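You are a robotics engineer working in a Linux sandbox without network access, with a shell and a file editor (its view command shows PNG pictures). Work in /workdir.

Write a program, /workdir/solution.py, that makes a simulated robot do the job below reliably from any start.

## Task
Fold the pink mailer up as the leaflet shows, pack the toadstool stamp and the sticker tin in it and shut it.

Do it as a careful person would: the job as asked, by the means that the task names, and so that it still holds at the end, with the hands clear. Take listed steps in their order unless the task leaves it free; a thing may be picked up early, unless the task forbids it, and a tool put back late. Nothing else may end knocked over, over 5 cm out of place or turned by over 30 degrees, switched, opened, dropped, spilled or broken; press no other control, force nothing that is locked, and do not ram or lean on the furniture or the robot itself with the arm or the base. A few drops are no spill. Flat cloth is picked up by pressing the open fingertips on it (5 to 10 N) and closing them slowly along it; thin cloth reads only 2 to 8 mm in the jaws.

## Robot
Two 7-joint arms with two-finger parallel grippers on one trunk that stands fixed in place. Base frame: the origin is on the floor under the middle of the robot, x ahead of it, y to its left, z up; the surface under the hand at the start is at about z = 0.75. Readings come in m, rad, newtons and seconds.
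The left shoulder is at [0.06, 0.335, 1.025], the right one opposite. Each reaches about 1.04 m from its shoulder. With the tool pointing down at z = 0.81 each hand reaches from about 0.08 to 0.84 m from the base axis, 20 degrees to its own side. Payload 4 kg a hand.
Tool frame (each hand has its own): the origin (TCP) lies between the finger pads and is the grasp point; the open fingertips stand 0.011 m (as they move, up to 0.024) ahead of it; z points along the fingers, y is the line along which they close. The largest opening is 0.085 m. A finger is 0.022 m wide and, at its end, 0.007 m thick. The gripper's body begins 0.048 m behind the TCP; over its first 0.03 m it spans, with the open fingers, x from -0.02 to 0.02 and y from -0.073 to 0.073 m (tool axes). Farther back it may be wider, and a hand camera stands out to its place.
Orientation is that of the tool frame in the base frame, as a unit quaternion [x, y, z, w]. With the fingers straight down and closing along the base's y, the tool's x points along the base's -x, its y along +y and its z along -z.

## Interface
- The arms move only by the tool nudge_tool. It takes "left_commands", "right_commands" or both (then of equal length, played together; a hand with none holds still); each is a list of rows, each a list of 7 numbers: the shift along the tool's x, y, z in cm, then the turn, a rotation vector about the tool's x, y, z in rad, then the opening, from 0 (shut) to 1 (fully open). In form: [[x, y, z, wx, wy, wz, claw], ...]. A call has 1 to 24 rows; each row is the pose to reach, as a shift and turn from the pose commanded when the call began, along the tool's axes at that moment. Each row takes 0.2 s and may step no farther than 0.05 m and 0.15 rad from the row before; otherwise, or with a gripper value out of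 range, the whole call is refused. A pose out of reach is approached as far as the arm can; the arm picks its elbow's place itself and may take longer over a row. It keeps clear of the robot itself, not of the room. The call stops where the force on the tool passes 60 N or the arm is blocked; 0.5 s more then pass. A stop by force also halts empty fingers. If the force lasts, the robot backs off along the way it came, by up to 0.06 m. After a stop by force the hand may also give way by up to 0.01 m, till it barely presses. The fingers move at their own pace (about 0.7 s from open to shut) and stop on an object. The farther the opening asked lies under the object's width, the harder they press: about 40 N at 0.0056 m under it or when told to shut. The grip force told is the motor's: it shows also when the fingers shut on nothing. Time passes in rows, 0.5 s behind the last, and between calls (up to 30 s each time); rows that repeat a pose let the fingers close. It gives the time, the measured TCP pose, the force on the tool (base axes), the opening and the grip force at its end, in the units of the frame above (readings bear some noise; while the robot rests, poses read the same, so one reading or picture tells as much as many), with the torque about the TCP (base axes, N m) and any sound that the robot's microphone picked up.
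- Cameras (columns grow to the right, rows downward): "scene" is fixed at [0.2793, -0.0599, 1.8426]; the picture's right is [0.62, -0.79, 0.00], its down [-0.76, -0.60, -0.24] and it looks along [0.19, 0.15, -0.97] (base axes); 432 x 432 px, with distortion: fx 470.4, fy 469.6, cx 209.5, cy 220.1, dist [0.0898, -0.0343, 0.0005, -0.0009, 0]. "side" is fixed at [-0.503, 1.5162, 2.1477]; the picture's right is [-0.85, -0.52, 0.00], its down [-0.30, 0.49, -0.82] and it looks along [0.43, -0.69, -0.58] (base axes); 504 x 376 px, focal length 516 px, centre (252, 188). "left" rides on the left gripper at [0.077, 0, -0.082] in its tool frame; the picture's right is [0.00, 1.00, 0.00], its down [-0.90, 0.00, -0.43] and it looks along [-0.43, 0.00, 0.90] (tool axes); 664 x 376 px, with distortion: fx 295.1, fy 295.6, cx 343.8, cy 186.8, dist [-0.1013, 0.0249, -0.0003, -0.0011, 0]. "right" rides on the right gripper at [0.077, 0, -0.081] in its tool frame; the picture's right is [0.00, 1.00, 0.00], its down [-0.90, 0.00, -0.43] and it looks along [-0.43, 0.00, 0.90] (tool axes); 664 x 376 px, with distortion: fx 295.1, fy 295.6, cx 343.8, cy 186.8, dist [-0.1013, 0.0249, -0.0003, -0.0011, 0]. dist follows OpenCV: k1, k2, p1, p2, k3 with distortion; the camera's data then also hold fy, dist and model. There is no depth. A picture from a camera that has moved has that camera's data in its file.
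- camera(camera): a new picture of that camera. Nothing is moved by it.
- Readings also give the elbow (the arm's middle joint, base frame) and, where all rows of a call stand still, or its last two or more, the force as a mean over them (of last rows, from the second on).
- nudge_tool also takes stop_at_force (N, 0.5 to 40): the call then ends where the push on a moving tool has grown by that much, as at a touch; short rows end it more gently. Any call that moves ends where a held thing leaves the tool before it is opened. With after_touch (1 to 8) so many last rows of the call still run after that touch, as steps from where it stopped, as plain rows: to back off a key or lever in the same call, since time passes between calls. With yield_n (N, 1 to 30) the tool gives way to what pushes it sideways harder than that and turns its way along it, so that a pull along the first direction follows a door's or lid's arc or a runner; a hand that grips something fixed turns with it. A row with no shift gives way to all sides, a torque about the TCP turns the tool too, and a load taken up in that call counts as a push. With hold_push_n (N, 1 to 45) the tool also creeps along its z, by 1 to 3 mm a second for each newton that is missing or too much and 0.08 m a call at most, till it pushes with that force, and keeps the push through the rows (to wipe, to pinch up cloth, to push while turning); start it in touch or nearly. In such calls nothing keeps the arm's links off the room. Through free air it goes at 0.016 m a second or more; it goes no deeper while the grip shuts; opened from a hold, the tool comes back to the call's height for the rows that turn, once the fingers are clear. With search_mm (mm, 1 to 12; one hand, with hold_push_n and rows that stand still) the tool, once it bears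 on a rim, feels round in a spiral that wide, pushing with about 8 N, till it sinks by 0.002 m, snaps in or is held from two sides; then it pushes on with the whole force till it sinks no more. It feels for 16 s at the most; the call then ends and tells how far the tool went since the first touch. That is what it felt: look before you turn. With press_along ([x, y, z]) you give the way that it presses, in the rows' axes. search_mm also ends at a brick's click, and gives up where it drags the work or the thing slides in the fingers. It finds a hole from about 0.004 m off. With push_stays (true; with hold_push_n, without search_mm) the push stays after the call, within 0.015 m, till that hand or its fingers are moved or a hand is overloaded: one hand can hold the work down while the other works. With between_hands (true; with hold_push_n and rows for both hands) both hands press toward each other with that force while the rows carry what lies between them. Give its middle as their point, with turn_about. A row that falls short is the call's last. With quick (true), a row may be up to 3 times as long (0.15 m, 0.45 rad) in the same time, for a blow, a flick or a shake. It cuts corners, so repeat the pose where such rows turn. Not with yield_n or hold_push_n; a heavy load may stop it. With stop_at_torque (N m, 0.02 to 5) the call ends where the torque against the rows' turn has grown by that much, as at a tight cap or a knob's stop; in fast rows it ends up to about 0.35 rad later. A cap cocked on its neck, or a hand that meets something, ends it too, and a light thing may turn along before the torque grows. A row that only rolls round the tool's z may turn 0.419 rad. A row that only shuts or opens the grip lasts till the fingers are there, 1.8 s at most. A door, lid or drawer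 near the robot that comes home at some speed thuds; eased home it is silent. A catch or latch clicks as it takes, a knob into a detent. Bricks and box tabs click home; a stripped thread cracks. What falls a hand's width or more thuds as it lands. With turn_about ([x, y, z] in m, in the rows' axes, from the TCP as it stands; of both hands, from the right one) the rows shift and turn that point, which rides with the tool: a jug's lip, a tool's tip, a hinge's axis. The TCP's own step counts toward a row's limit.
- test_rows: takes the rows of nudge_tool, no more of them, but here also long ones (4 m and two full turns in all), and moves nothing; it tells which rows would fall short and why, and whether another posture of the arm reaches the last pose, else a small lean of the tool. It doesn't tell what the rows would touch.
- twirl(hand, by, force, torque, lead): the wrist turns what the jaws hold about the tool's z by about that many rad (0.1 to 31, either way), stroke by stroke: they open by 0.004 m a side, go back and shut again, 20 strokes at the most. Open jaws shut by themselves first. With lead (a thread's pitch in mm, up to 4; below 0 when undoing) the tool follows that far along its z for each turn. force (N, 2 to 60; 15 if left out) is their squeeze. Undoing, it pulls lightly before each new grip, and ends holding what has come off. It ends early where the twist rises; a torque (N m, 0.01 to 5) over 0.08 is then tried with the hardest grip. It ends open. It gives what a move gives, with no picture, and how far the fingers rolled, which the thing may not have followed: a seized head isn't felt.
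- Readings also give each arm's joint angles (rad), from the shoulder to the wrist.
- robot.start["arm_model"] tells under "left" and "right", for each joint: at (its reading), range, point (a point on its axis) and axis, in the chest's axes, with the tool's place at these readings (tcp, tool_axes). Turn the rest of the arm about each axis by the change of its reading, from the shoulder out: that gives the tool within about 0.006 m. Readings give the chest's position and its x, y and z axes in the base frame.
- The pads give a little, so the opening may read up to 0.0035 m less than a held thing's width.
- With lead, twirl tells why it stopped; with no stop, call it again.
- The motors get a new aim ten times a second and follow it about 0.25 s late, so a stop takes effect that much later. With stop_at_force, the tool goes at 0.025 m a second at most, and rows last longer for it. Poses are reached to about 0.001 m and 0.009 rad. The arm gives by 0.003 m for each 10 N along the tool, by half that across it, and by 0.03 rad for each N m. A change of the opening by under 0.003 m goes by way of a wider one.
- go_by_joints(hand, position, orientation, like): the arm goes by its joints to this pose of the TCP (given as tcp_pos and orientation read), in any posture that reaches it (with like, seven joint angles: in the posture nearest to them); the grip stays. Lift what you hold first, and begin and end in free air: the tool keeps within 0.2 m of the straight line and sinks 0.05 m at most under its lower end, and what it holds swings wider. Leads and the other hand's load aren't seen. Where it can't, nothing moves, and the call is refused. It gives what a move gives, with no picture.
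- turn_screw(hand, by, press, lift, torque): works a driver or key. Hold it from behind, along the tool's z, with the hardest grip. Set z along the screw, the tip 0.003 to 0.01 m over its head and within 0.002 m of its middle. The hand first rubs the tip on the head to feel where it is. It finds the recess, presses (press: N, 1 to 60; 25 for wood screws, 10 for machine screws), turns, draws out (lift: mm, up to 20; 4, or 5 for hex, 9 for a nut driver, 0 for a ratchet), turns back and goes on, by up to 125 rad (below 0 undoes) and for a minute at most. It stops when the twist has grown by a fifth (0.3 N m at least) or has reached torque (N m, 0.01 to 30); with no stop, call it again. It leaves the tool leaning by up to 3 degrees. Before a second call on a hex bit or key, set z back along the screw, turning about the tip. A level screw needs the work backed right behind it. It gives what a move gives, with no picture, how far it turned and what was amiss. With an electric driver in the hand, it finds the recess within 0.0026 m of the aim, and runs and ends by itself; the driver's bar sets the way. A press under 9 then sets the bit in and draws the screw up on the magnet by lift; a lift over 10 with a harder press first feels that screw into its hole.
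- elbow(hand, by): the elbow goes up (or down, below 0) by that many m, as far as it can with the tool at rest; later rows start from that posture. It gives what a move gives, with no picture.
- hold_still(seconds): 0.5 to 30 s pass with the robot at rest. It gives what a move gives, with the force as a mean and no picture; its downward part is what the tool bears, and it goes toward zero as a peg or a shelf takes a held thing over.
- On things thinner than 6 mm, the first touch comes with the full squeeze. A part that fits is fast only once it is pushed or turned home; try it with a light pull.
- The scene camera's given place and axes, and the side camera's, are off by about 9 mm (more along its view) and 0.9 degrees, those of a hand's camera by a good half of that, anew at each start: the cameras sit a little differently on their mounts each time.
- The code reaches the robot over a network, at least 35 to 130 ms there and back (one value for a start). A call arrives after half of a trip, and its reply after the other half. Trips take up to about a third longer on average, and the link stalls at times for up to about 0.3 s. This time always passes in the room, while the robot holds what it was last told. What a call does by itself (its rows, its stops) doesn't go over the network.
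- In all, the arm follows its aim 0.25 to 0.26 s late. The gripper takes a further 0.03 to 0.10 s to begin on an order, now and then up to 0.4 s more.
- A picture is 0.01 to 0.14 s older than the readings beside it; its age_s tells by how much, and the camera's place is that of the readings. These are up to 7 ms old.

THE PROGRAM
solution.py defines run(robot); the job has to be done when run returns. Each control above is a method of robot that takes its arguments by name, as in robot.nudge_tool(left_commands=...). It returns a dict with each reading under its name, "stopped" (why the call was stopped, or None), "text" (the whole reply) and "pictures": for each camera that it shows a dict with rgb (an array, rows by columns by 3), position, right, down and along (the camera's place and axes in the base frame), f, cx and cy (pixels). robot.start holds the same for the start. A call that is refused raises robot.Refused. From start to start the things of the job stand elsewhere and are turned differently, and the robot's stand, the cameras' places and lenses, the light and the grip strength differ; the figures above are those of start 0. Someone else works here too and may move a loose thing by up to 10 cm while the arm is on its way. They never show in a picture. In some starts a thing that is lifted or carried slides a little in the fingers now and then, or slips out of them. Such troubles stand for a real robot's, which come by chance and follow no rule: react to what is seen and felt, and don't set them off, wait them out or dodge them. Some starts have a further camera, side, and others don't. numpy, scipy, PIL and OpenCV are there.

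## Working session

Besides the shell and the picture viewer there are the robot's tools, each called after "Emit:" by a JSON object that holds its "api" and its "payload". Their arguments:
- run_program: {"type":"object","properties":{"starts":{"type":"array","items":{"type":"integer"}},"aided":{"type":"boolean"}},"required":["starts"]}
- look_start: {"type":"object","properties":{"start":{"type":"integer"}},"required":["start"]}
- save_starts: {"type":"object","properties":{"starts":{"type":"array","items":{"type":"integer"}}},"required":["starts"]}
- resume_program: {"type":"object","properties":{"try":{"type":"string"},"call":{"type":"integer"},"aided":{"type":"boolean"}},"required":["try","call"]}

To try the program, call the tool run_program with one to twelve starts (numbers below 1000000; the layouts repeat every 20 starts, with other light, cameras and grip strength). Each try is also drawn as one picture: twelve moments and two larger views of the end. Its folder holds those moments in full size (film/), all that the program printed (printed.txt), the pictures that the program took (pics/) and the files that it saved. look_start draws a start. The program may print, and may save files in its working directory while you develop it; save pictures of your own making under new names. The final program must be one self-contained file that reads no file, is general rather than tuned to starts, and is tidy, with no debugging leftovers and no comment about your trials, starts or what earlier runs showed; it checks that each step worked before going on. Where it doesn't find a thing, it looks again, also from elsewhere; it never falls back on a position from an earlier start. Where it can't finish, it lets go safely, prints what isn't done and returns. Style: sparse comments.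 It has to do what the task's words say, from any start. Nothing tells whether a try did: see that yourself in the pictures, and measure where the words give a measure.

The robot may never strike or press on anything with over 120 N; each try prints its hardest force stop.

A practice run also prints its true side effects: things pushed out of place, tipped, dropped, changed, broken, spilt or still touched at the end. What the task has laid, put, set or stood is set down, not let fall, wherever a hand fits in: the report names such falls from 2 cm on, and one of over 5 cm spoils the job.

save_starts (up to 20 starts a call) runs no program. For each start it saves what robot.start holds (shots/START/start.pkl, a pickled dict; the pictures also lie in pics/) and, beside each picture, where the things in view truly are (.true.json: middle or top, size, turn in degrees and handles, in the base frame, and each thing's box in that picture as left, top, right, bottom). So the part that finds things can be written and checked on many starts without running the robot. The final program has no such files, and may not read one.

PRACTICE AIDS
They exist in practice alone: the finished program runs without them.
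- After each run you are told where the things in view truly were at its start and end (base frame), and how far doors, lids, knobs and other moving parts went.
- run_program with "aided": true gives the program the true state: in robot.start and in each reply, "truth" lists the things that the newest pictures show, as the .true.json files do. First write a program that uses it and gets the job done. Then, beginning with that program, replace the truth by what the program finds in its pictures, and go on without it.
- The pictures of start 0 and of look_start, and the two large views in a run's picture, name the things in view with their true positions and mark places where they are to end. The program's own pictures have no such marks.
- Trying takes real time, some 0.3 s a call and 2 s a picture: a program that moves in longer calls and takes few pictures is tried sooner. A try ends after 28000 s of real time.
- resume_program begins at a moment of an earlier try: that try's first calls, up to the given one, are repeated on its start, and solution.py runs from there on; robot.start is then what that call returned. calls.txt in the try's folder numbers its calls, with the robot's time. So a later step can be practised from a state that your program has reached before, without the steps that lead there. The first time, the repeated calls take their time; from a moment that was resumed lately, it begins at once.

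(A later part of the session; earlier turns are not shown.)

Emit:
{"api": "run_program", "payload": {"starts": [24,26,29], "aided": true}}

```text
start 24: the program ran to its end; ended at 641 s after 329 calls; force stops 0; side effects: none; picture: runs/028_start24/film.png
truly, at the start (base frame, m): pink mailer middle [0.438, 0.109, 0.751], turned -86.0 degrees; toadstool stamp middle [0.602, 0.379, 0.759], turned 171.0 degrees; pink mailer inside top [0.442, 0.11, 0.753], turned -86.0 degrees; sticker tin middle [0.493, -0.228, 0.758], turned 48.0 degrees; pink mailer right inner wall middle [0.449, -0.073, 0.751], turned to 0.0 degrees (shut 90.0, open 0.0); pink mailer right back ear middle [0.526, 0.006, 0.751], turned to 0.0 degrees (shut 90.0, open 0.0); pink mailer right wall top middle [0.448, -0.041, 0.751], turned to 0.0 degrees (shut 90.0, open 0.0); pink mailer right outer wall middle [0.445, -0.008, 0.751], turned to -0.0 degrees (shut 90.0, open 0.0); pink mailer right lid wing middle [0.609, 0.021, 0.751], turned to 0.0 degrees (shut 90.0, open 0.0); pink mailer left inner wall middle [0.427, 0.292, 0.751], turned to 0.0 degrees (shut 90.0, open 0.0); pink mailer left wall top middle [0.429, 0.26, 0.751], turned to 0.0 degrees (shut 90.0, open 0.0); pink mailer left back ear middle [0.513, 0.223, 0.751], turned to 0.0 degrees (shut 90.0, open 0.0); pink mailer left outer wall middle [0.431, 0.227, 0.751], turned to -0.0 degrees (shut 90.0, open 0.0); pink mailer right front ear middle [0.363, -0.004, 0.751], turned to -0.0 degrees (shut 90.0, open 0.0); pink mailer back wall middle [0.521, 0.115, 0.751], turned to -0.0 degrees (shut 90.0, open 0.0); pink mailer left lid wing middle [0.597, 0.218, 0.751], turned to 0.0 degrees (shut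 90.0, open 0.0)
truly, at the end (base frame, m): pink mailer middle [0.543, 0.062, 0.751], turned -79.0 degrees; toadstool stamp middle [0.549, 0.447, 0.759], turned 171.0 degrees; pink mailer inside top [0.547, 0.062, 0.753], turned -79.0 degrees; sticker tin middle [0.494, -0.353, 0.758], turned 48.0 degrees; pink mailer left lid wing middle [0.583, 0.17, 0.863], turned to 0.0 degrees (shut 90.0, open 0.0); pink mailer right lid wing middle [0.621, -0.024, 0.863], turned to -1.1 degrees (shut 90.0, open 0.0); pink mailer left inner wall middle [0.512, 0.225, 0.805], turned to 1.1 degrees (shut 90.0, open 0.0); pink mailer right inner wall middle [0.563, -0.04, 0.814], turned to 51.1 degrees (shut 90.0, open 0.0); pink mailer right wall top middle [0.568, -0.066, 0.797], turned to 55.5 degrees (shut 90.0, open 0.0); pink mailer tuck flap middle [0.605, 0.073, 0.94], turned to 0.2 degrees (shut 90.0, open 0.0); pink mailer left wall top middle [0.517, 0.2, 0.786], turned to 1.1 degrees (shut 90.0, open 0.0); pink mailer right front ear middle [0.522, -0.029, 0.785], turned to 90.4 degrees (shut 90.0, open 0.0); pink mailer right outer wall middle [0.564, -0.046, 0.772], turned to 44.8 degrees (shut 90.0, open 0.0); pink mailer left back ear middle [0.558, 0.153, 0.781], turned to 84.4 degrees (shut 90.0, open 0.0); pink mailer right back ear middle [0.591, -0.017, 0.781], turned to 86.4 degrees (shut 90.0, open 0.0); pink mailer left outer wall middle [0.522, 0.173, 0.768], turned to 33.3 degrees (shut 90.0, open 0.0)
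truly, parts that move: pink mailer right inner wall turns from 90 (shut) to 0 (open) degrees: 0 at the start, 0 to 92.4 on the way, 51.1 at the end; pink mailer right back ear turns from 90 (shut) to 0 (open) degrees: 0 at the start, -36.4 to 165.4 on the way, 86.4 at the end; pink mailer right wall top turns from 90 (shut) to 0 (open) degrees: 0 at the start, -0.9 to 99.2 on the way, 55.5 at the end; pink mailer right outer wall turns from 90 (shut) to 0 (open) degrees: -0 at the start, -0.1 to 90.4 on the way, 44.8 at the end; pink mailer right lid wing turns from 90 (shut) to 0 (open) degrees: 0 at the start, -1.2 to 0 on the way, -1.1 at the end; pink mailer left inner wall turns from 90 (shut) to 0 (open) degrees: 0 at the start, 0 to 5.6 on the way, 1.1 at the end; pink mailer left wall top turns from 90 (shut) to 0 (open) degrees: 0 at the start, -0.9 to 6.4 on the way, 1.1 at the end; pink mailer left back ear turns from 90 (shut) to 0 (open) degrees: 0 at the start, -36.4 to 165.2 on the way, 84.4 at the end
. ] 535,68 7 t0 fw=86 lbe=86 lfe=89 liw=1 low=33 lwt=1 rbe=86 rfe=90 riw=44 row=54 rwt=69
[291] down 50.7 r [88.9 -1.8 22.6] F [ 7.7 -2.9 11.4] 535,68 7 t0 fw=86 lbe=86 lfe=89 liw=1 low=33 lwt=1 rbe=86 rfe=91 riw=43 row=50 rwt=76
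[293]   STOP stopped in row 4 (right hand): the held thing left the tool; the commanded pose is now the measured one
[300] SEEN 536,67 7 wall-=85 wall+=86 ear+-=90 ear++=88 outer+=37 top+=42 inner+=91 ear--=89 ear-+=89 outer-=34 1.000
[300] > click the right inner wall home
[305] ear 3.1 l [82.3 35.6 48.2] F [ 0.7  1.9 26.4] 535,65 6 t1 bw=84 fw=86 lbe=91 lfe=89 liw=1 low=33 lwt=1 rbe=86 rfe=90
[307] pressed l [82.5 31.9 46.9] F [-0.4  3.7 17.7] 535,65 7 t0 bw=88 fw=86 lbe=91 lfe=89 liw=1 low=33 lwt=1 rbe=86 rfe=90
[308] pressed l [83.3 32.  47.3] F [-0.9  1.8 15.5] 535,66 7 t0 bw=87 fw=86 lbe=90 lfe=89 liw=1 low=33 lwt=1 rbe=86 rfe=90
[310] poke r [ 40.  -63.1  39.5] F [-0.1 -0.2  0. ] 540,63 10 t0 bw=86 fw=88 lbe=87 lfe=89 liw=1 low=33 lwt=1 l=2 rfe=90 riw=47 row=40
[313] 92 r [125.8  -4.2 101. ] F [-0.2  0.4  0.2] 542,62 12 t0 bw=86 lbe=86 lfe=89 liw=1 low=33 lwt=1 rfe=90 riw=47 rlw=-1 row=40 rwt=50
[314] 144 r [89.6 -1.7 20.4] F [1.6 2.6 5.5] 543,63 12 t0 fw=82 lbe=86 lfe=89 liw=1 low=33 lwt=1 rbe=121 rfe=139 riw=42 row=50 rwt=77
[315] shut 47.3 r [82.4 -2.9 27.8] F [ 2.2 -0.5  7.3] 543,63 12 t0 fw=80 lbe=86 lfe=89 liw=1 low=33 lwt=1 rbe=111 rfe=134 riw=42 row=55 rwt=75
[316] shut 35.3 r [85.3 -1.8 28.9] F [ 2.4 -0.2 12.1] 543,63 12 t0 fw=78 lbe=86 lfe=89 liw=1 low=33 lwt=1 rbe=85 rfe=125 riw=45 row=45 rwt=74
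[317] shut 35.3 r [85.9 -1.8 28.7] F [ 2.6  1.4 11.4] 543,63 12 t0 fw=78 lbe=86 lfe=89 liw=1 low=33 lwt=1 rbe=83 rfe=124 riw=45 row=44 rwt=75
[318] shut 35.3 r [86.5 -1.8 28.6] F [ 2.7 -0.3 11.3] 543,63 12 t0 fw=78 lbe=86 lfe=89 liw=1 low=33 lwt=1 rbe=82 rfe=123 riw=45 row=44 rwt=75
[319] shut 35.3 r [87.  -1.9 28.3] F [ 3.  -0.6 11.2] 543,63 12 t0 fw=78 lbe=86 lfe=89 liw=1 low=33 lwt=1 rbe=82 rfe=122 riw=45 row=43 rwt=75
[320] down 35.4 r [88.8 -1.3 27.1] F [ 5.1 -3.7 19.5] 543,63 12 t0 fw=78 lbe=86 lfe=89 liw=1 low=33 lwt=1 rbe=81 rfe=120 riw=40 row=41 rwt=80
[322]   STOP stopped in row 4 (right hand): the held thing left the tool; the commanded pose is now the measured one
[329] SEEN 544,61 11 wall-=75 wall+=86 ear+-=90 ear++=88 outer+=43 top+=60 inner+=96 ear--=89 ear-+=89 outer-=34 1.000
[329] Stopped: could not click the right inner wall home. Not done: fold the side walls, pack the stamp and the tin, shut the lid.

start 26: the program ran to its end; ended at 579 s after 312 calls; force stops 0; side effects: none; picture: runs/028_start26/film.png
truly, at the start (base frame, m): pink mailer middle [0.306, 0.036, 0.751], turned -76.0 degrees; toadstool stamp middle [0.496, 0.328, 0.759], turned 29.0 degrees; pink mailer inside top [0.31, 0.037, 0.753], turned -76.0 degrees; sticker tin middle [0.362, -0.452, 0.758], turned 68.0 degrees; pink mailer left lid wing middle [0.443, 0.171, 0.751], turned to 0.0 degrees (shut 90.0, open 0.0); pink mailer tuck flap middle [0.541, 0.093, 0.751], turned to -0.0 degrees (shut 90.0, open 0.0); pink mailer lid middle [0.466, 0.075, 0.751], turned to -0.0 degrees (shut 90.0, open 0.0); pink mailer left back ear middle [0.36, 0.161, 0.751], turned to 0.0 degrees (shut 90.0, open 0.0); pink mailer right lid wing middle [0.489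, -0.021, 0.751], turned to 0.0 degrees (shut 90.0, open 0.0); pink mailer right back ear middle [0.411, -0.05, 0.751], turned to 0.0 degrees (shut 90.0, open 0.0); pink mailer right inner wall middle [0.349, -0.142, 0.751], turned to 0.0 degrees (shut 90.0, open 0.0); pink mailer right wall top middle [0.341, -0.11, 0.751], turned to 0.0 degrees (shut 90.0, open 0.0); pink mailer back wall middle [0.387, 0.056, 0.751], turned to -0.0 degrees (shut 90.0, open 0.0); pink mailer right outer wall middle [0.334, -0.078, 0.751], turned to -0.0 degrees (shut 90.0, open 0.0); pink mailer left outer wall middle [0.278, 0.151, 0.751], turned to -0.0 degrees (shut 90.0, open 0.0); pink mailer left wall top middle [0.27, 0.183, 0.751], turned to 0.0 degrees (shut 90.0, open 0.0)
truly, at the end (base frame, m): pink mailer middle [0.536, 0.063, 0.751], turned -79.0 degrees; toadstool stamp middle [0.497, 0.419, 0.759], turned 28.0 degrees; pink mailer inside top [0.54, 0.064, 0.753], turned -79.0 degrees; sticker tin middle [0.362, -0.452, 0.758], turned 68.0 degrees; pink mailer left lid wing middle [0.577, 0.172, 0.863], turned to 0.0 degrees (shut 90.0, open 0.0); pink mailer right lid wing middle [0.616, -0.022, 0.863], turned to -1.3 degrees (shut 90.0, open 0.0); pink mailer left inner wall middle [0.504, 0.227, 0.804], turned to 1.1 degrees (shut 90.0, open 0.0); pink mailer right inner wall middle [0.558, -0.045, 0.814], turned to 48.2 degrees (shut 90.0, open 0.0); pink mailer right wall top middle [0.562, -0.068, 0.793], turned to 53.7 degrees (shut 90.0, open 0.0); pink mailer tuck flap middle [0.6, 0.076, 0.94], turned to 0.6 degrees (shut 90.0, open 0.0); pink mailer left wall top middle [0.509, 0.201, 0.785], turned to 1.1 degrees (shut 90.0, open 0.0); pink mailer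 right front ear middle [0.515, -0.028, 0.785], turned to 90.4 degrees (shut 90.0, open 0.0); pink mailer right outer wall middle [0.558, -0.046, 0.771], turned to 40.0 degrees (shut 90.0, open 0.0); pink mailer left back ear middle [0.551, 0.154, 0.781], turned to 86.2 degrees (shut 90.0, open 0.0); pink mailer right back ear middle [0.585, -0.016, 0.781], turned to 85.6 degrees (shut 90.0, open 0.0); pink mailer lid middle [0.596, 0.075, 0.862], turned to 1.3 degrees (shut 90.0, open 0.0)
truly, parts that move: pink mailer left lid wing turns from 90 (shut) to 0 (open) degrees: 0 at the start, 0 to 0 on the way, 0 at the end; pink mailer tuck flap turns from 90 (shut) to 0 (open) degrees: -0 at the start, -0.1 to 3.8 on the way, 0.6 at the end; pink mailer lid turns from 90 (shut) to 0 (open) degrees: -0 at the start, -0.4 to 10.2 on the way, 1.3 at the end; pink mailer left back ear turns from 90 (shut) to 0 (open) degrees: 0 at the start, -34.9 to 165.2 on the way, 86.2 at the end; pink mailer right lid wing turns from 90 (shut) to 0 (open) degrees: 0 at the start, -1.8 to 0 on the way, -1.3 at the end; pink mailer right back ear turns from 90 (shut) to 0 (open) degrees: 0 at the start, -34.9 to 163.9 on the way, 85.6 at the end; pink mailer right inner wall turns from 90 (shut) to 0 (open) degrees: 0 at the start, 0 to 89.6 on the way, 48.2 at the end; pink mailer right wall top turns from 90 (shut) to 0 (open) degrees: 0 at the start, -0.9 to 99 on the way, 53.7 at the end
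 1.6 3.8] 531,69 8 t0 fw=86 lbe=86 lfe=90 liw=1 low=32 lwt=1 rbe=86 rfe=85 riw=41 row=51 rwt=71
[274] down 47.9 r [89.2 -1.1 22.9] F [ 6.6 -1.2  8.3] 531,69 8 t0 fw=86 lbe=86 lfe=90 liw=1 low=32 lwt=1 rbe=86 rfe=85 riw=36 row=46 rwt=82
[276]   STOP stopped in row 4 (right hand): the held thing left the tool; the commanded pose is now the measured one
[283] SEEN 531,68 7 wall-=85 wall+=85 ear+-=92 ear++=85 outer+=39 top+=47 inner+=86 ear--=92 ear-+=88 outer-=33 1.000
[283] > click the right inner wall home
[288] ear 3.4 l [82.4 34.4 48.4] F [ 1.4  2.8 24.4] 531,66 7 t0 bw=84 fw=86 lbe=91 lfe=90 liw=1 low=32 lwt=1 rbe=86 rfe=85
[290] pressed l [82.4 31.  47.4] F [-0.8  2.5 17.2] 531,66 7 t0 bw=87 fw=86 lbe=90 lfe=90 liw=1 low=32 lwt=1 l=1 rbe=86 rfe=85
[291] pressed l [83.2 30.9 47.5] F [-0.6  1.8 14.9] 531,66 7 t0 bw=87 fw=86 lbe=90 lfe=90 liw=1 low=32 lwt=1 l=1 rbe=86 rfe=85
[293] poke r [ 41.4 -62.8  38.3] F [-0.  -0.4 -0.3] 533,65 9 t0 bw=86 fw=92 lbe=88 lfe=90 liw=1 low=32 lwt=1 l=2 rfe=88 riw=49 row=40
[296] 92 r [126.4  -4.9  99.8] F [-0.4 -0.1  0.1] 536,63 11 t0 bw=86 lbe=86 lfe=90 liw=1 low=32 lwt=1 rfe=88 riw=49 rlw=-1 row=40 rwt=54
[297] 144 r [91.4 -4.6 18.9] F [2.5 2.7 4.9] 537,63 11 t0 fw=82 lbe=86 lfe=90 liw=1 low=32 lwt=1 rbe=105 rfe=139 riw=42 row=48 rwt=77
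[298] shut 52.5 r [83.5 -5.3 24. ] F [ 3.2 -0.1  5.6] 536,63 11 t0 fw=80 lbe=86 lfe=90 liw=1 low=32 lwt=1 rbe=92 rfe=134 riw=48 row=57 rwt=68
[299] shut 52.5 r [85.1 -5.1 24.7] F [2.7 1.4 4.7] 536,63 11 t0 fw=77 lbe=86 lfe=90 liw=1 low=32 lwt=1 rbe=86 rfe=130 riw=47 row=55 rwt=69
[300] shut 51.6 r [87.5 -5.  24.4] F [2.6 1.4 4.5] 536,63 11 t0 fw=76 lbe=86 lfe=90 liw=1 low=32 lwt=1 rbe=84 rfe=127 riw=46 row=53 rwt=71
[301] shut 51.6 r [87.9 -4.9 24.4] F [2.7 0.2 5.7] 536,63 11 t0 fw=76 lbe=86 lfe=90 liw=1 low=32 lwt=1 rbe=84 rfe=127 riw=45 row=52 rwt=72
[302] shut 51.6 r [88.  -4.9 24.4] F [3.  0.2 5.7] 536,63 11 t0 fw=76 lbe=86 lfe=90 liw=1 low=32 lwt=1 rbe=84 rfe=126 riw=45 row=52 rwt=72
[303] down 51.6 r [88.8 -4.9 24.1] F [ 4.7 -2.5 13.6] 536,63 11 t0 fw=76 lbe=86 lfe=90 liw=1 low=32 lwt=1 rbe=83 rfe=126 riw=44 row=52 rwt=73
[305]   STOP stopped in row 4 (right hand): the held thing left the tool; the commanded pose is now the measured one
[312] SEEN 536,63 11 wall-=74 wall+=86 ear+-=92 ear++=85 outer+=39 top+=40 inner+=66 ear--=92 ear-+=89 outer-=33 1.000
[312] Stopped: could not click the right inner wall home. Not done: fold the side walls, pack the stamp and the tin, shut the lid.

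start 29: the program ran to its end; ended at 610 s after 313 calls; force stops 0; side effects: none; picture: runs/028_start29/film.png
truly, at the start (base frame, m): pink mailer middle [0.449, 0.018, 0.751], turned 3.0 degrees; toadstool stamp middle [0.37, 0.422, 0.759], turned 1.0 degrees; pink mailer inside top [0.449, 0.022, 0.753], turned 3.0 degrees; sticker tin middle [0.473, -0.186, 0.758], turned 130.0 degrees; pink mailer tuck flap middle [0.437, 0.26, 0.751], turned to -0.0 degrees (shut 90.0, open 0.0); pink mailer right lid wing middle [0.539, 0.188, 0.751], turned to 0.0 degrees (shut 90.0, open 0.0); pink mailer front wall middle [0.453, -0.064, 0.751], turned to 0.0 degrees (shut 90.0, open 0.0); pink mailer lid middle [0.441, 0.183, 0.751], turned to -0.0 degrees (shut 90.0, open 0.0); pink mailer left front ear middle [0.345, -0.068, 0.751], turned to -0.0 degrees (shut 90.0, open 0.0); pink mailer right front ear middle [0.561, -0.058, 0.751], turned to -0.0 degrees (shut 90.0, open 0.0); pink mailer left outer wall middle [0.331, 0.013, 0.751], turned to -0.0 degrees (shut 90.0, open 0.0); pink mailer right outer wall middle [0.567, 0.024, 0.751], turned to -0.0 degrees (shut 90.0, open 0.0); pink mailer left lid wing middle [0.343, 0.178, 0.751], turned to 0.0 degrees (shut 90.0, open 0.0); pink mailer right back ear middle [0.553, 0.105, 0.751], turned to 0.0 degrees (shut 90.0, open 0.0); pink mailer left wall top middle [0.298, 0.011, 0.751], turned to 0.0 degrees (shut 90.0, open 0.0); pink mailer right wall top middle [0.6, 0.026, 0.751], turned to 0.0 degrees (shut 90.0, open 0.0)
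truly, at the end (base frame, m): pink mailer middle [0.536, 0.077, 0.751], turned -85.0 degrees; toadstool stamp middle [0.37, 0.422, 0.759], turned 1.0 degrees; pink mailer inside top [0.54, 0.077, 0.753], turned -85.0 degrees; sticker tin middle [0.471, -0.354, 0.758], turned 130.0 degrees; pink mailer left lid wing middle [0.591, 0.181, 0.862], turned to -0.3 degrees (shut 90.0, open 0.0); pink mailer right lid wing middle [0.609, -0.016, 0.862], turned to -1.1 degrees (shut 90.0, open 0.0); pink mailer left inner wall middle [0.522, 0.242, 0.806], turned to 1.1 degrees (shut 90.0, open 0.0); pink mailer right inner wall middle [0.546, -0.029, 0.814], turned to 66.0 degrees (shut 90.0, open 0.0); pink mailer right wall top middle [0.548, -0.053, 0.796], turned to 38.9 degrees (shut 90.0, open 0.0); pink mailer left wall top middle [0.524, 0.216, 0.787], turned to 1.1 degrees (shut 90.0, open 0.0); pink mailer tuck flap middle [0.608, 0.083, 0.939], turned to 0.7 degrees (shut 90.0, open 0.0); pink mailer right outer wall middle [0.546, -0.032, 0.772], turned to 44.5 degrees (shut 90.0, open 0.0); pink mailer left back ear middle [0.561, 0.166, 0.781], turned to 85.6 degrees (shut 90.0, open 0.0); pink mailer left outer wall middle [0.526, 0.189, 0.768], turned to 34.2 degrees (shut 90.0, open 0.0); pink mailer right front ear middle [0.512, -0.011, 0.781], turned to 90.2 degrees (shut 90.0, open 0.0); pink mailer right back ear middle [0.577, -0.006, 0.781], turned to 86.7 degrees (shut 90.0, open 0.0)
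truly, parts that move: pink mailer tuck flap turns from 90 (shut) to 0 (open) degrees: -0 at the start, -0 to 3.7 on the way, 0.7 at the end; pink mailer right lid wing turns from 90 (shut) to 0 (open) degrees: 0 at the start, -2.5 to 0 on the way, -1.1 at the end; pink mailer front wall turns from 90 (shut) to 0 (open) degrees: 0 at the start, 0 to 152 on the way, 85.8 at the end; pink mailer lid turns from 90 (shut) to 0 (open) degrees: -0 at the start, -1.1 to 9.9 on the way, -1.1 at the end; pink mailer left front ear turns from 90 (shut) to 0 (open) degrees: -0 at the start, -36.3 to 172 on the way, 90.3 at the end; pink mailer right front ear turns from 90 (shut) to 0 (open) degrees: -0 at the start, -36.3 to 171.7 on the way, 90.2 at the end; pink mailer left outer wall turns from 90 (shut) to 0 (open) degrees: -0 at the start, -0.1 to 87 on the way, 34.2 at the end; pink mailer right outer wall turns from 90 (shut) to 0 (open) degrees: -0 at the start, -0.1 to 90.3 on the way, 44.5 at the end
90 liw=1 low=34 lwt=1 rbe=87 rfe=88 riw=69 rlw=-1 row=39 rwt=55
[275] shut 35.1 r [86.  -3.  24.6] F [1.7 0.5 1.9] 532,75 4 t0 lbe=90 lfe=90 liw=1 low=34 lwt=1 rbe=87 rfe=87 riw=69 rlw=-1 row=38 rwt=54
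[276] shut 35.1 r [86.  -3.3 24.6] F [ 2.3 -0.1  2.3] 532,75 4 t0 lbe=90 lfe=90 liw=1 low=34 lwt=1 rbe=87 rfe=87 riw=69 rlw=-1 row=38 rwt=54
[277] down 35.1 r [86.4 -3.1 24.1] F [ 6.3 -3.8 13.1] 532,75 4 t0 lbe=90 lfe=90 liw=1 low=34 lwt=1 rbe=87 rfe=86 riw=68 rlw=-1 row=38 rwt=56
[285] SEEN 532,75 4 wall-=86 wall+=85 ear+-=90 ear++=88 outer+=41 top+=38 inner+=71 ear--=93 ear-+=88 outer-=35 1.000
[285] > click the right inner wall home
[290] ear 2.8 l [85.7 26.8 33.2] F [ 0.1 -0.  -0.1] 534,75 4 t0 bw=82 fw=86 lbe=89 lfe=90 liw=1 low=34 lwt=1 rbe=87 rfe=90
[292] pressed l [85.4 24.3 29.6] F [ 1.3 -2.5  7.1] 535,75 5 t0 bw=88 fw=86 lbe=89 lfe=90 liw=1 low=34 lwt=1 rbe=87 rfe=90
[293] pressed l [85.4 24.2 29.4] F [ 0.3 -2.2  9.6] 535,75 5 t0 bw=88 fw=86 lbe=89 lfe=90 liw=1 low=34 lwt=1 rbe=87 rfe=90
[295] poke r [ 41.6 -61.5  41.5] F [ 0.1 -0.6 -0.1] 536,74 5 t0 bw=88 fw=90 lbe=88 lfe=90 liw=1 low=34 lwt=1 rfe=90 riw=66 row=44
[298] 92 r [124.1  -3.7 101.8] F [-0.   0.2 -0.1] 536,74 5 t0 bw=88 lbe=88 lfe=90 liw=1 low=34 lwt=1 rfe=90 riw=66 rlw=-1 row=44 rwt=39
[299] 144 r [90.3 -0.6 23.1] F [2.6 1.7 5.6] 537,78 5 t0 bw=89 lbe=89 lfe=90 liw=1 low=34 lwt=1 rbe=95 rfe=98 riw=63 row=45 rwt=59
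[300] shut 40.1 r [83.5 -1.4 25.6] F [ 4.7 -1.5  6.7] 537,78 5 t0 lbe=89 lfe=90 liw=1 low=34 lwt=1 rbe=88 rfe=94 riw=67 rlw=-1 row=45 rwt=55
[301] shut 35.3 r [86.6 -1.3 24.4] F [ 3.7 -0.3  4.1] 537,78 5 t0 lbe=89 lfe=90 liw=1 low=34 lwt=1 rbe=87 rfe=88 riw=68 rlw=-1 row=38 rwt=56
[302] shut 35.3 r [86.6 -1.4 24.4] F [ 3.7 -0.3  4. ] 537,78 5 t0 lbe=89 lfe=90 liw=1 low=34 lwt=1 rbe=87 rfe=88 riw=68 rlw=-1 row=38 rwt=56
[303] shut 35.3 r [87.1 -1.4 24.5] F [2.7 0.3 3. ] 537,78 5 t0 lbe=89 lfe=90 liw=1 low=34 lwt=1 rbe=87 rfe=85 riw=68 rlw=-1 row=38 rwt=56
[304] shut 35.3 r [87.  -1.5 24.4] F [ 4.1 -1.   4.6] 537,78 5 t0 lbe=89 lfe=90 liw=1 low=34 lwt=1 rbe=87 rfe=85 riw=68 rlw=-1 row=38 rwt=56
[305] down 35.3 r [87.3 -1.5 24.2] F [ 5.3 -2.2 12.5] 537,78 5 t0 lbe=89 lfe=90 liw=1 low=34 lwt=1 rbe=87 rfe=85 riw=67 rlw=-1 row=38 rwt=56
[313] SEEN 536,78 5 wall-=86 wall+=84 ear+-=90 ear++=88 outer+=42 top+=39 inner+=69 ear--=93 ear-+=88 outer-=35 1.000
[313] Stopped: could not click the right inner wall home. Not done: fold the side walls, pack the stamp and the tin, shut the lid.
```

```bash
cd /workdir; for r in 24 26 29; do awk '/click the right/{c++} c==1' runs/028_start$r/printed.txt | cut -c1-150 | sed 's/liw=1 //; s/lwt=1 //'; done; grep -h "!!" runs/028*/printed.txt; grep -n "ear \|pressed\|poke\|^\S* 92 \|144\|shut \|down " runs/025_start5/printed.txt runs/026_start5/printed.txt -h | cut -c1-160 | head -30
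```

```text
[243] > click the right inner wall home
[248] ear 2.9 l [85.5 23.6 31.8] F [ 0.  -0.1 -0.1] 522,70 3 t0 bw=75 fw=81 lbe=89 lfe=89 low=42 rbe=86 rfe=90
[250] pressed l [86.2 20.  21.8] F [ 0.3 -0.5  4.3] 526,70 4 t0 bw=91 fw=81 lbe=88 lfe=89 low=41 rbe=86 rfe=90
[251] pressed l [86.  20.  21.5] F [ 1.7 -2.4  9.8] 527,70 3 t0 bw=91 fw=81 lbe=88 lfe=89 low=41 rbe=87 rfe=90
[253] poke r [ 39.7 -61.4  41. ] F [0.2 0.1 0.3] 527,70 4 t0 bw=91 fw=88 lbe=88 lfe=89 low=41 rbe=87 rfe=90 row=41
[256] 92 r [126.1  -4.3 102.7] F [0.5 0.1 0.1] 526,71 2 t0 bw=91 lbe=89 lfe=89 low=41 rfe=90 riw=5 rlw=-1 row=88 rwt=6
[257] 144 r [87.5 -4.5 19. ] F [-1.8  0.3  1.2] 525,71 2 t0 bw=91 lbe=89 lfe=89 low=41 rbe=90 rfe=90 riw=44 row=90 rwt=99
[258] shut 33.7 r [80.6 -3.6 22.1] F [-0.8  0.4  1.3] 527,70 3 t0 fw=86 lbe=88 lfe=89 low=41 rbe=90 rfe=90 riw=55 row=90 rwt=98
[259] shut 22.7 r [82.1 -3.6 21.9] F [-4.   1.1 -0.1] 527,68 3 t0 fw=86 lbe=88 lfe=89 low=41 rbe=89 rfe=89 riw=63 row=89 rwt=98
[260] shut 20.3 r [83.4 -3.1 23. ] F [-2.6 -0.3  1.3] 527,68 3 t0 fw=86 lbe=88 lfe=89 low=41 rbe=89 rfe=89 riw=77 row=89 rwt=88
[261] shut 17.1 r [85.  -2.4 24. ] F [-1.  -1.8  2.3] 528,68 3 t0 fw=86 lbe=88 lfe=89 low=41 rbe=89 rfe=89 riw=90 row=89 rwt=79
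[262] shut 16.8 r [85.2 -2.3 23.5] F [-1.4 -2.   3. ] 528,68 3 t0 fw=86 lbe=88 lfe=89 low=41 rbe=89 rfe=89 riw=91 row=89 rwt=78
[263] down 16.8 r [85.4 -2.3 22.8] F [ 1.7 -4.3 11. ] 528,68 3 t0 fw=86 lbe=88 lfe=89 low=41 rbe=90 rfe=89 riw=92 row=89 rwt=77
[271] SEEN 526,71 3 wall-=86 wall+=86 ear+-=90 ear++=88 outer+=50 top+=60 inner+=93 ear--=90 ear-+=88 outer-=34 1.000
[226] > click the right inner wall home
[231] ear 2.9 l [86.1 25.2 31.6] F [ 0.2  0.  -0.1] 518,72 2 t0 bw=75 fw=80 lbe=90 lfe=90 low=42 rbe=86 rfe=90 tf=1
[233] pressed l [85.6 20.8 22.8] F [ 0.5 -1.9  6. ] 523,70 3 t0 bw=91 fw=80 lbe=88 lfe=90 low=41 rbe=86 rfe=90 tf=1
[234] pressed l [85.6 20.8 22.6] F [ 0.6 -2.9  9.7] 523,70 3 t0 bw=91 fw=80 lbe=88 lfe=90 low=41 rbe=87 rfe=90 tf=1
[236] poke r [ 40.3 -59.1  41.9] F [ 0.5  0.1 -0.2] 524,69 4 t0 bw=91 fw=89 lbe=87 lfe=90 low=41 rbe=87 rfe=90 row=41
[239] 92 r [125.9  -2.5 102.3] F [0.8 0.1 0.4] 524,69 4 t0 bw=91 lbe=88 lfe=90 low=41 rfe=90 riw=6 rlw=-2 row=89 rwt=7
[240] 144 r [87.7 -3.  20. ] F [-2.   0.9  1.3] 524,70 3 t0 bw=91 lbe=88 lfe=90 low=41 rbe=90 rfe=90 riw=42 row=90 rwt=99
[241] shut 33.4 r [79.7 -3.1 23.1] F [-1.6  0.4  0.9] 525,69 4 t0 fw=86 lbe=87 lfe=90 low=41 rbe=90 rfe=90 riw=52 row=90 rwt=99
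[242] shut 23.6 r [81.9 -3.7 23.3] F [-3.5  0.5  0. ] 524,69 4 t0 fw=86 lbe=87 lfe=90 low=41 rbe=90 rfe=89 riw=62 row=90 rwt=98
[243] shut 20.8 r [83.3 -3.2 23.8] F [-1.4 -1.9  2. ] 524,69 4 t0 fw=86 lbe=87 lfe=90 low=41 rbe=89 rfe=89 riw=74 row=89 rwt=89
[244] shut 17.8 r [84.2 -3.4 24.2] F [-0.4 -3.1  3.7] 525,69 4 t0 fw=86 lbe=87 lfe=90 low=41 rbe=89 rfe=89 riw=87 row=89 rwt=81
[245] shut 17.7 r [84.4 -3.2 24.2] F [-0.2 -2.8  3.3] 525,69 4 t0 fw=86 lbe=87 lfe=90 low=41 rbe=89 rfe=89 riw=88 row=89 rwt=80
[246] down 17.3 r [84.4 -3.2 23.8] F [ 2.7 -6.5 13.8] 525,69 4 t0 fw=86 lbe=87 lfe=90 low=41 rbe=90 rfe=89 riw=90 row=89 rwt=79
[254] SEEN 524,70 4 wall-=86 wall+=85 ear+-=92 ear++=85 outer+=50 top+=47 inner+=95 ear--=92 ear-+=88 outer-=33 1.000
[229] > click the right inner wall home
[234] ear 3.0 l [85.7 26.6 32.1] F [0.1 0.2 0.6] 522,71 1 t0 bw=74 fw=79 lbe=90 lfe=91 low=42 rbe=87 rfe=90
[236] pressed l [85.6 19.5 22.5] F [ 0.1 -1.9  6. ] 526,68 4 t0 bw=91 fw=79 lbe=87 lfe=91 low=41 rbe=87 rfe=90
[237] pressed l [85.6 19.5 22.2] F [ 0.6 -4.2 11.3] 526,68 4 t0 bw=91 fw=79 lbe=87 lfe=91 low=41 rbe=87 rfe=90
[239] poke r [ 39.5 -59.6  42.8] F [-0.1 -0.2 -0. ] 527,68 4 t0 bw=92 fw=88 lbe=87 lfe=91 low=40 rbe=87 rfe=90 row=41
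[242] 92 r [125.7  -3.6 101.4] F [ 0.8 -0.4  0.2] 527,68 4 t0 bw=92 lbe=88 lfe=91 low=40 rfe=90 riw=8 rlw=-2 row=87 rwt=8
[243] 144 r [86.6 -3.8 19.5] F [-0.9  0.6  1.8] 527,69 3 t0 fw=86 lbe=88 lfe=91 low=40 rbe=90 rfe=90 riw=75 row=90 rwt=67
[244] shut 33.9 r [80.  -2.3 22.5] F [-0.7 -0.3  0.9] 528,68 4 t0 fw=86 lbe=87 lfe=91 low=40 rbe=90 rfe=90 riw=85 row=90 rwt=67
[245] shut 22.5 r [82.9 -2.7 22.4] F [-1.6 -0.  -0.2] 528,68 4 t0 fw=86 lbe=87 lfe=90 low=40 rbe=90 rfe=90 riw=97 row=89 rwt=66
[246] shut 14.4 r [86.2 -2.5 21.9] F [ 2.3 -0.6  0.8] 528,68 4 t0 fw=86 lbe=87 lfe=90 low=40 rbe=90 rfe=90 riw=108 row=90 rwt=66
[247] shut 10.0 r [87.  -3.5 21.8] F [ 3.  -1.8  0.3] 528,69 4 t0 fw=86 lbe=88 lfe=90 low=40 rbe=90 rfe=90 riw=114 row=90 rwt=66
[248] shut 9.6 r [85.8 -5.4 21.5] F [ 3.5 -2.8  1.2] 527,70 3 t0 fw=86 lbe=88 lfe=90 low=40 rbe=90 rfe=90 riw=114 row=90 rwt=66
[249] down 9.6 r [85.7 -5.1 21.2] F [ 5.6 -6.8  9.9] 527,70 3 t0 fw=86 lbe=88 lfe=90 low=40 rbe=90 rfe=90 riw=115 row=90 rwt=65
[257] SEEN 527,72 3 wall-=85 wall+=85 ear+-=90 ear++=88 outer+=50 top+=25 inner+=92 ear--=93 ear-+=88 outer-=35 1.000
24:[130] down r [233.    0.4  -0.3] F [ 0.3 -0.2  2.1] 519,-4 1 t0 bw=75 fw=81 lbe=87 lfe=90 rbe=89 rfe=90
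31:[139] 92 r [ 96.5   0.1 103.5] F [ 0.4 -0.3 -0.2] 519,-3 1 t0 bw=75 fw=81 lbe=87 lfe=90 rbe=89 rfe=90 riw=5 row=87 rwt=6
34:[151] down l [232.8   0.6  -0.2] F [-0.4 -0.   1.6] 519,-3 1 t0 bw=75 fw=81 lbe=87 lfe=90 rbe=89 rfe=90 row=42 rwt=1
42:[161] 92 l [ 96.5   0.2 101.6] F [ 0.7  0.2 -0. ] 519,-3 1 t0 bw=75 fw=81 lbe=88 lfe=90 liw=6 low=87 lwt=6 rbe=89 rfe=90 row=42 rwt=1
45:[168] at ear l [86.7 26.5 30.8] F [ 0.3 -0.2  0.2] 519,-3 1 t0 bw=75 fw=81 lbe=87 lfe=90 liw=1 low=42 lwt=1 rbe=89 rfe=90
46:[169] ear 2.9 l [86.9 26.5 30.5] F [ 0.  -0.2 -0. ] 520,-2 2 t0 bw=75 fw=81 lbe=89 lfe=90 liw=1 low=41 lwt=1 rbe=89 rfe=90
48:[171] pressed l [85.7 21.6 24.2] F [ 0.5 -2.   6.8] 523,-4 3 t0 bw=88 fw=81 lbe=88 lfe=90 liw=1 low=41 lwt=1 rbe=89 rfe=90
49:[172] pressed l [85.8 21.5 24.1] F [-0.2 -1.1  8.6] 523,-4 3 t0 bw=88 fw=81 lbe=88 lfe=90 liw=1 low=41 lwt=1 rbe=89 rfe=90
50:[174] poke r [ 40.7 -59.   41.2] F [ 0.6  0.2 -0.1] 526,-6 5 t0 bw=88 fw=89 lbe=86 lfe=90 liw=1 low=41 lwt=1 rbe=89 rfe=90 row=41
51:[177] 92 r [124.5  -2.2 102.6] F [ 0.3 -0.3 -0.2] 526,-5 5 t1 bw=89 lbe=86 lfe=90 liw=1 low=41 lwt=1 rfe=90 riw=5 row=90 rwt=6
56:[182] 144 g66 r [88.1 -2.8 18. ] F [-1.5  0.1  1.3] 525,-4 4 t0 bw=88 lbe=87 lfe=90 liw=1 low=41 lwt=1 rbe=90 rfe=90 riw=44 row=90 rwt=99
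57:[183] shut 33.7 r [80.  -2.6 22. ] F [-1.4  0.1  0.5] 525,-5 5 t0 fw=86 lbe=87 lfe=90 liw=1 low=41 lwt=1 rbe=90 rfe=90 riw=53 row=90 rwt=98
58:[184] shut 23.6 r [82.  -2.6 21.4] F [-2.4  0.  -0.1] 526,-5 5 t0 fw=86 lbe=86 lfe=90 liw=1 low=41 lwt=1 rbe=89 rfe=89 riw=63 row=89 rwt=98
59:[185] shut 19.4 r [83.5 -3.5 23.4] F [-0.7 -2.4  3.7] 525,-5 4 t0 fw=86 lbe=87 lfe=90 liw=1 low=41 lwt=1 rbe=89 rfe=89 riw=81 row=89 rwt=85
62:[187] shut 10.5 r [85.8 -3.6 21.9] F [ 3.2 -1.2 -1.7] 525,-3 4 t0 fw=86 lbe=88 lfe=90 liw=1 low=41 lwt=1 rbe=90 rfe=90 riw=100 row=90 rwt=81
63:[188] shut 9.8 r [85.8 -4.5 21.8] F [ 1.6 -3.3  0. ] 525,-3 3 t0 fw=86 lbe=88 lfe=90 liw=1 low=41 lwt=1 rbe=90 rfe=90 riw=100 row=90 rwt=81
64:[189] down 9.8 r [85.9 -4.6 20.9] F [ 4.1 -5.9  9.5] 525,-3 3 t0 fw=86 lbe=88 lfe=90 liw=1 low=41 lwt=1 rbe=90 rfe=90 riw=100 row=90 rwt=81
4:[201] 92 l [126.5  -4.2 104.1] F [-0.1 -0.   0.1] 522,-1 3 t0 fw=86 lfe=90 liw=4 low=89 lwt=5 rbe=90 rfe=90 riw=100 row=90 rwt=80
9:[206] 144 g66 l [87.3 -3.8 19.8] F [-2.2  0.2  0.7] 522,0 3 t0 lbe=90 lfe=90 liw=42 low=90 lwt=98 rbe=90 rfe=90 riw=100 row=90 rwt=80
10:[207] shut 34.3 l [79.7 -2.8 21.8] F [-1.6 -0.4  0.9] 523,0 3 t0 lbe=90 lfe=90 liw=54 low=90 lwt=98 rbe=90 rfe=90 riw=100 row=90 rwt=80
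11:[208] shut 22.9 l [81.6 -3.4 22.3] F [-3.1 -0.  -0.5] 522,1 3 t0 lbe=89 lfe=89 liw=63 low=89 lwt=97 rbe=90 rfe=90 riw=100 row=90 rwt=80
12:[209] shut 18.9 l [83.3 -3.  23. ] F [-1.8 -0.6  2.3] 523,1 3 t0 lbe=89 lfe=89 liw=80 low=89 lwt=86 rbe=90 rfe=90 riw=100 row=90 rwt=80
15:[211] shut 9.5 l [86.1 -3.1 22.5] F [ 0.9  0.4 -1. ] 523,-1 3 t1 lbe=90 lfe=90 liw=99 low=90 lwt=81 rbe=90 rfe=90 riw=100 row=90 rwt=81
16:[212] shut 9.5 l [85.6 -2.6 22.5] F [ 1.8  0.2 -0.3] 523,-1 3 t1 lbe=90 lfe=90 liw=99 low=90 lwt=81 rbe=90 rfe=90 riw=100 row=90 rwt=81
17:[213] down 9.1 l [85.5 -2.8 20.9] F [ 3.  -1.9  9.1] 523,-2 3 t0 lbe=90 lfe=90 liw=99 low=90 lwt=81 rbe=90 rfe=90 riw=100 row=90 rwt=81
```

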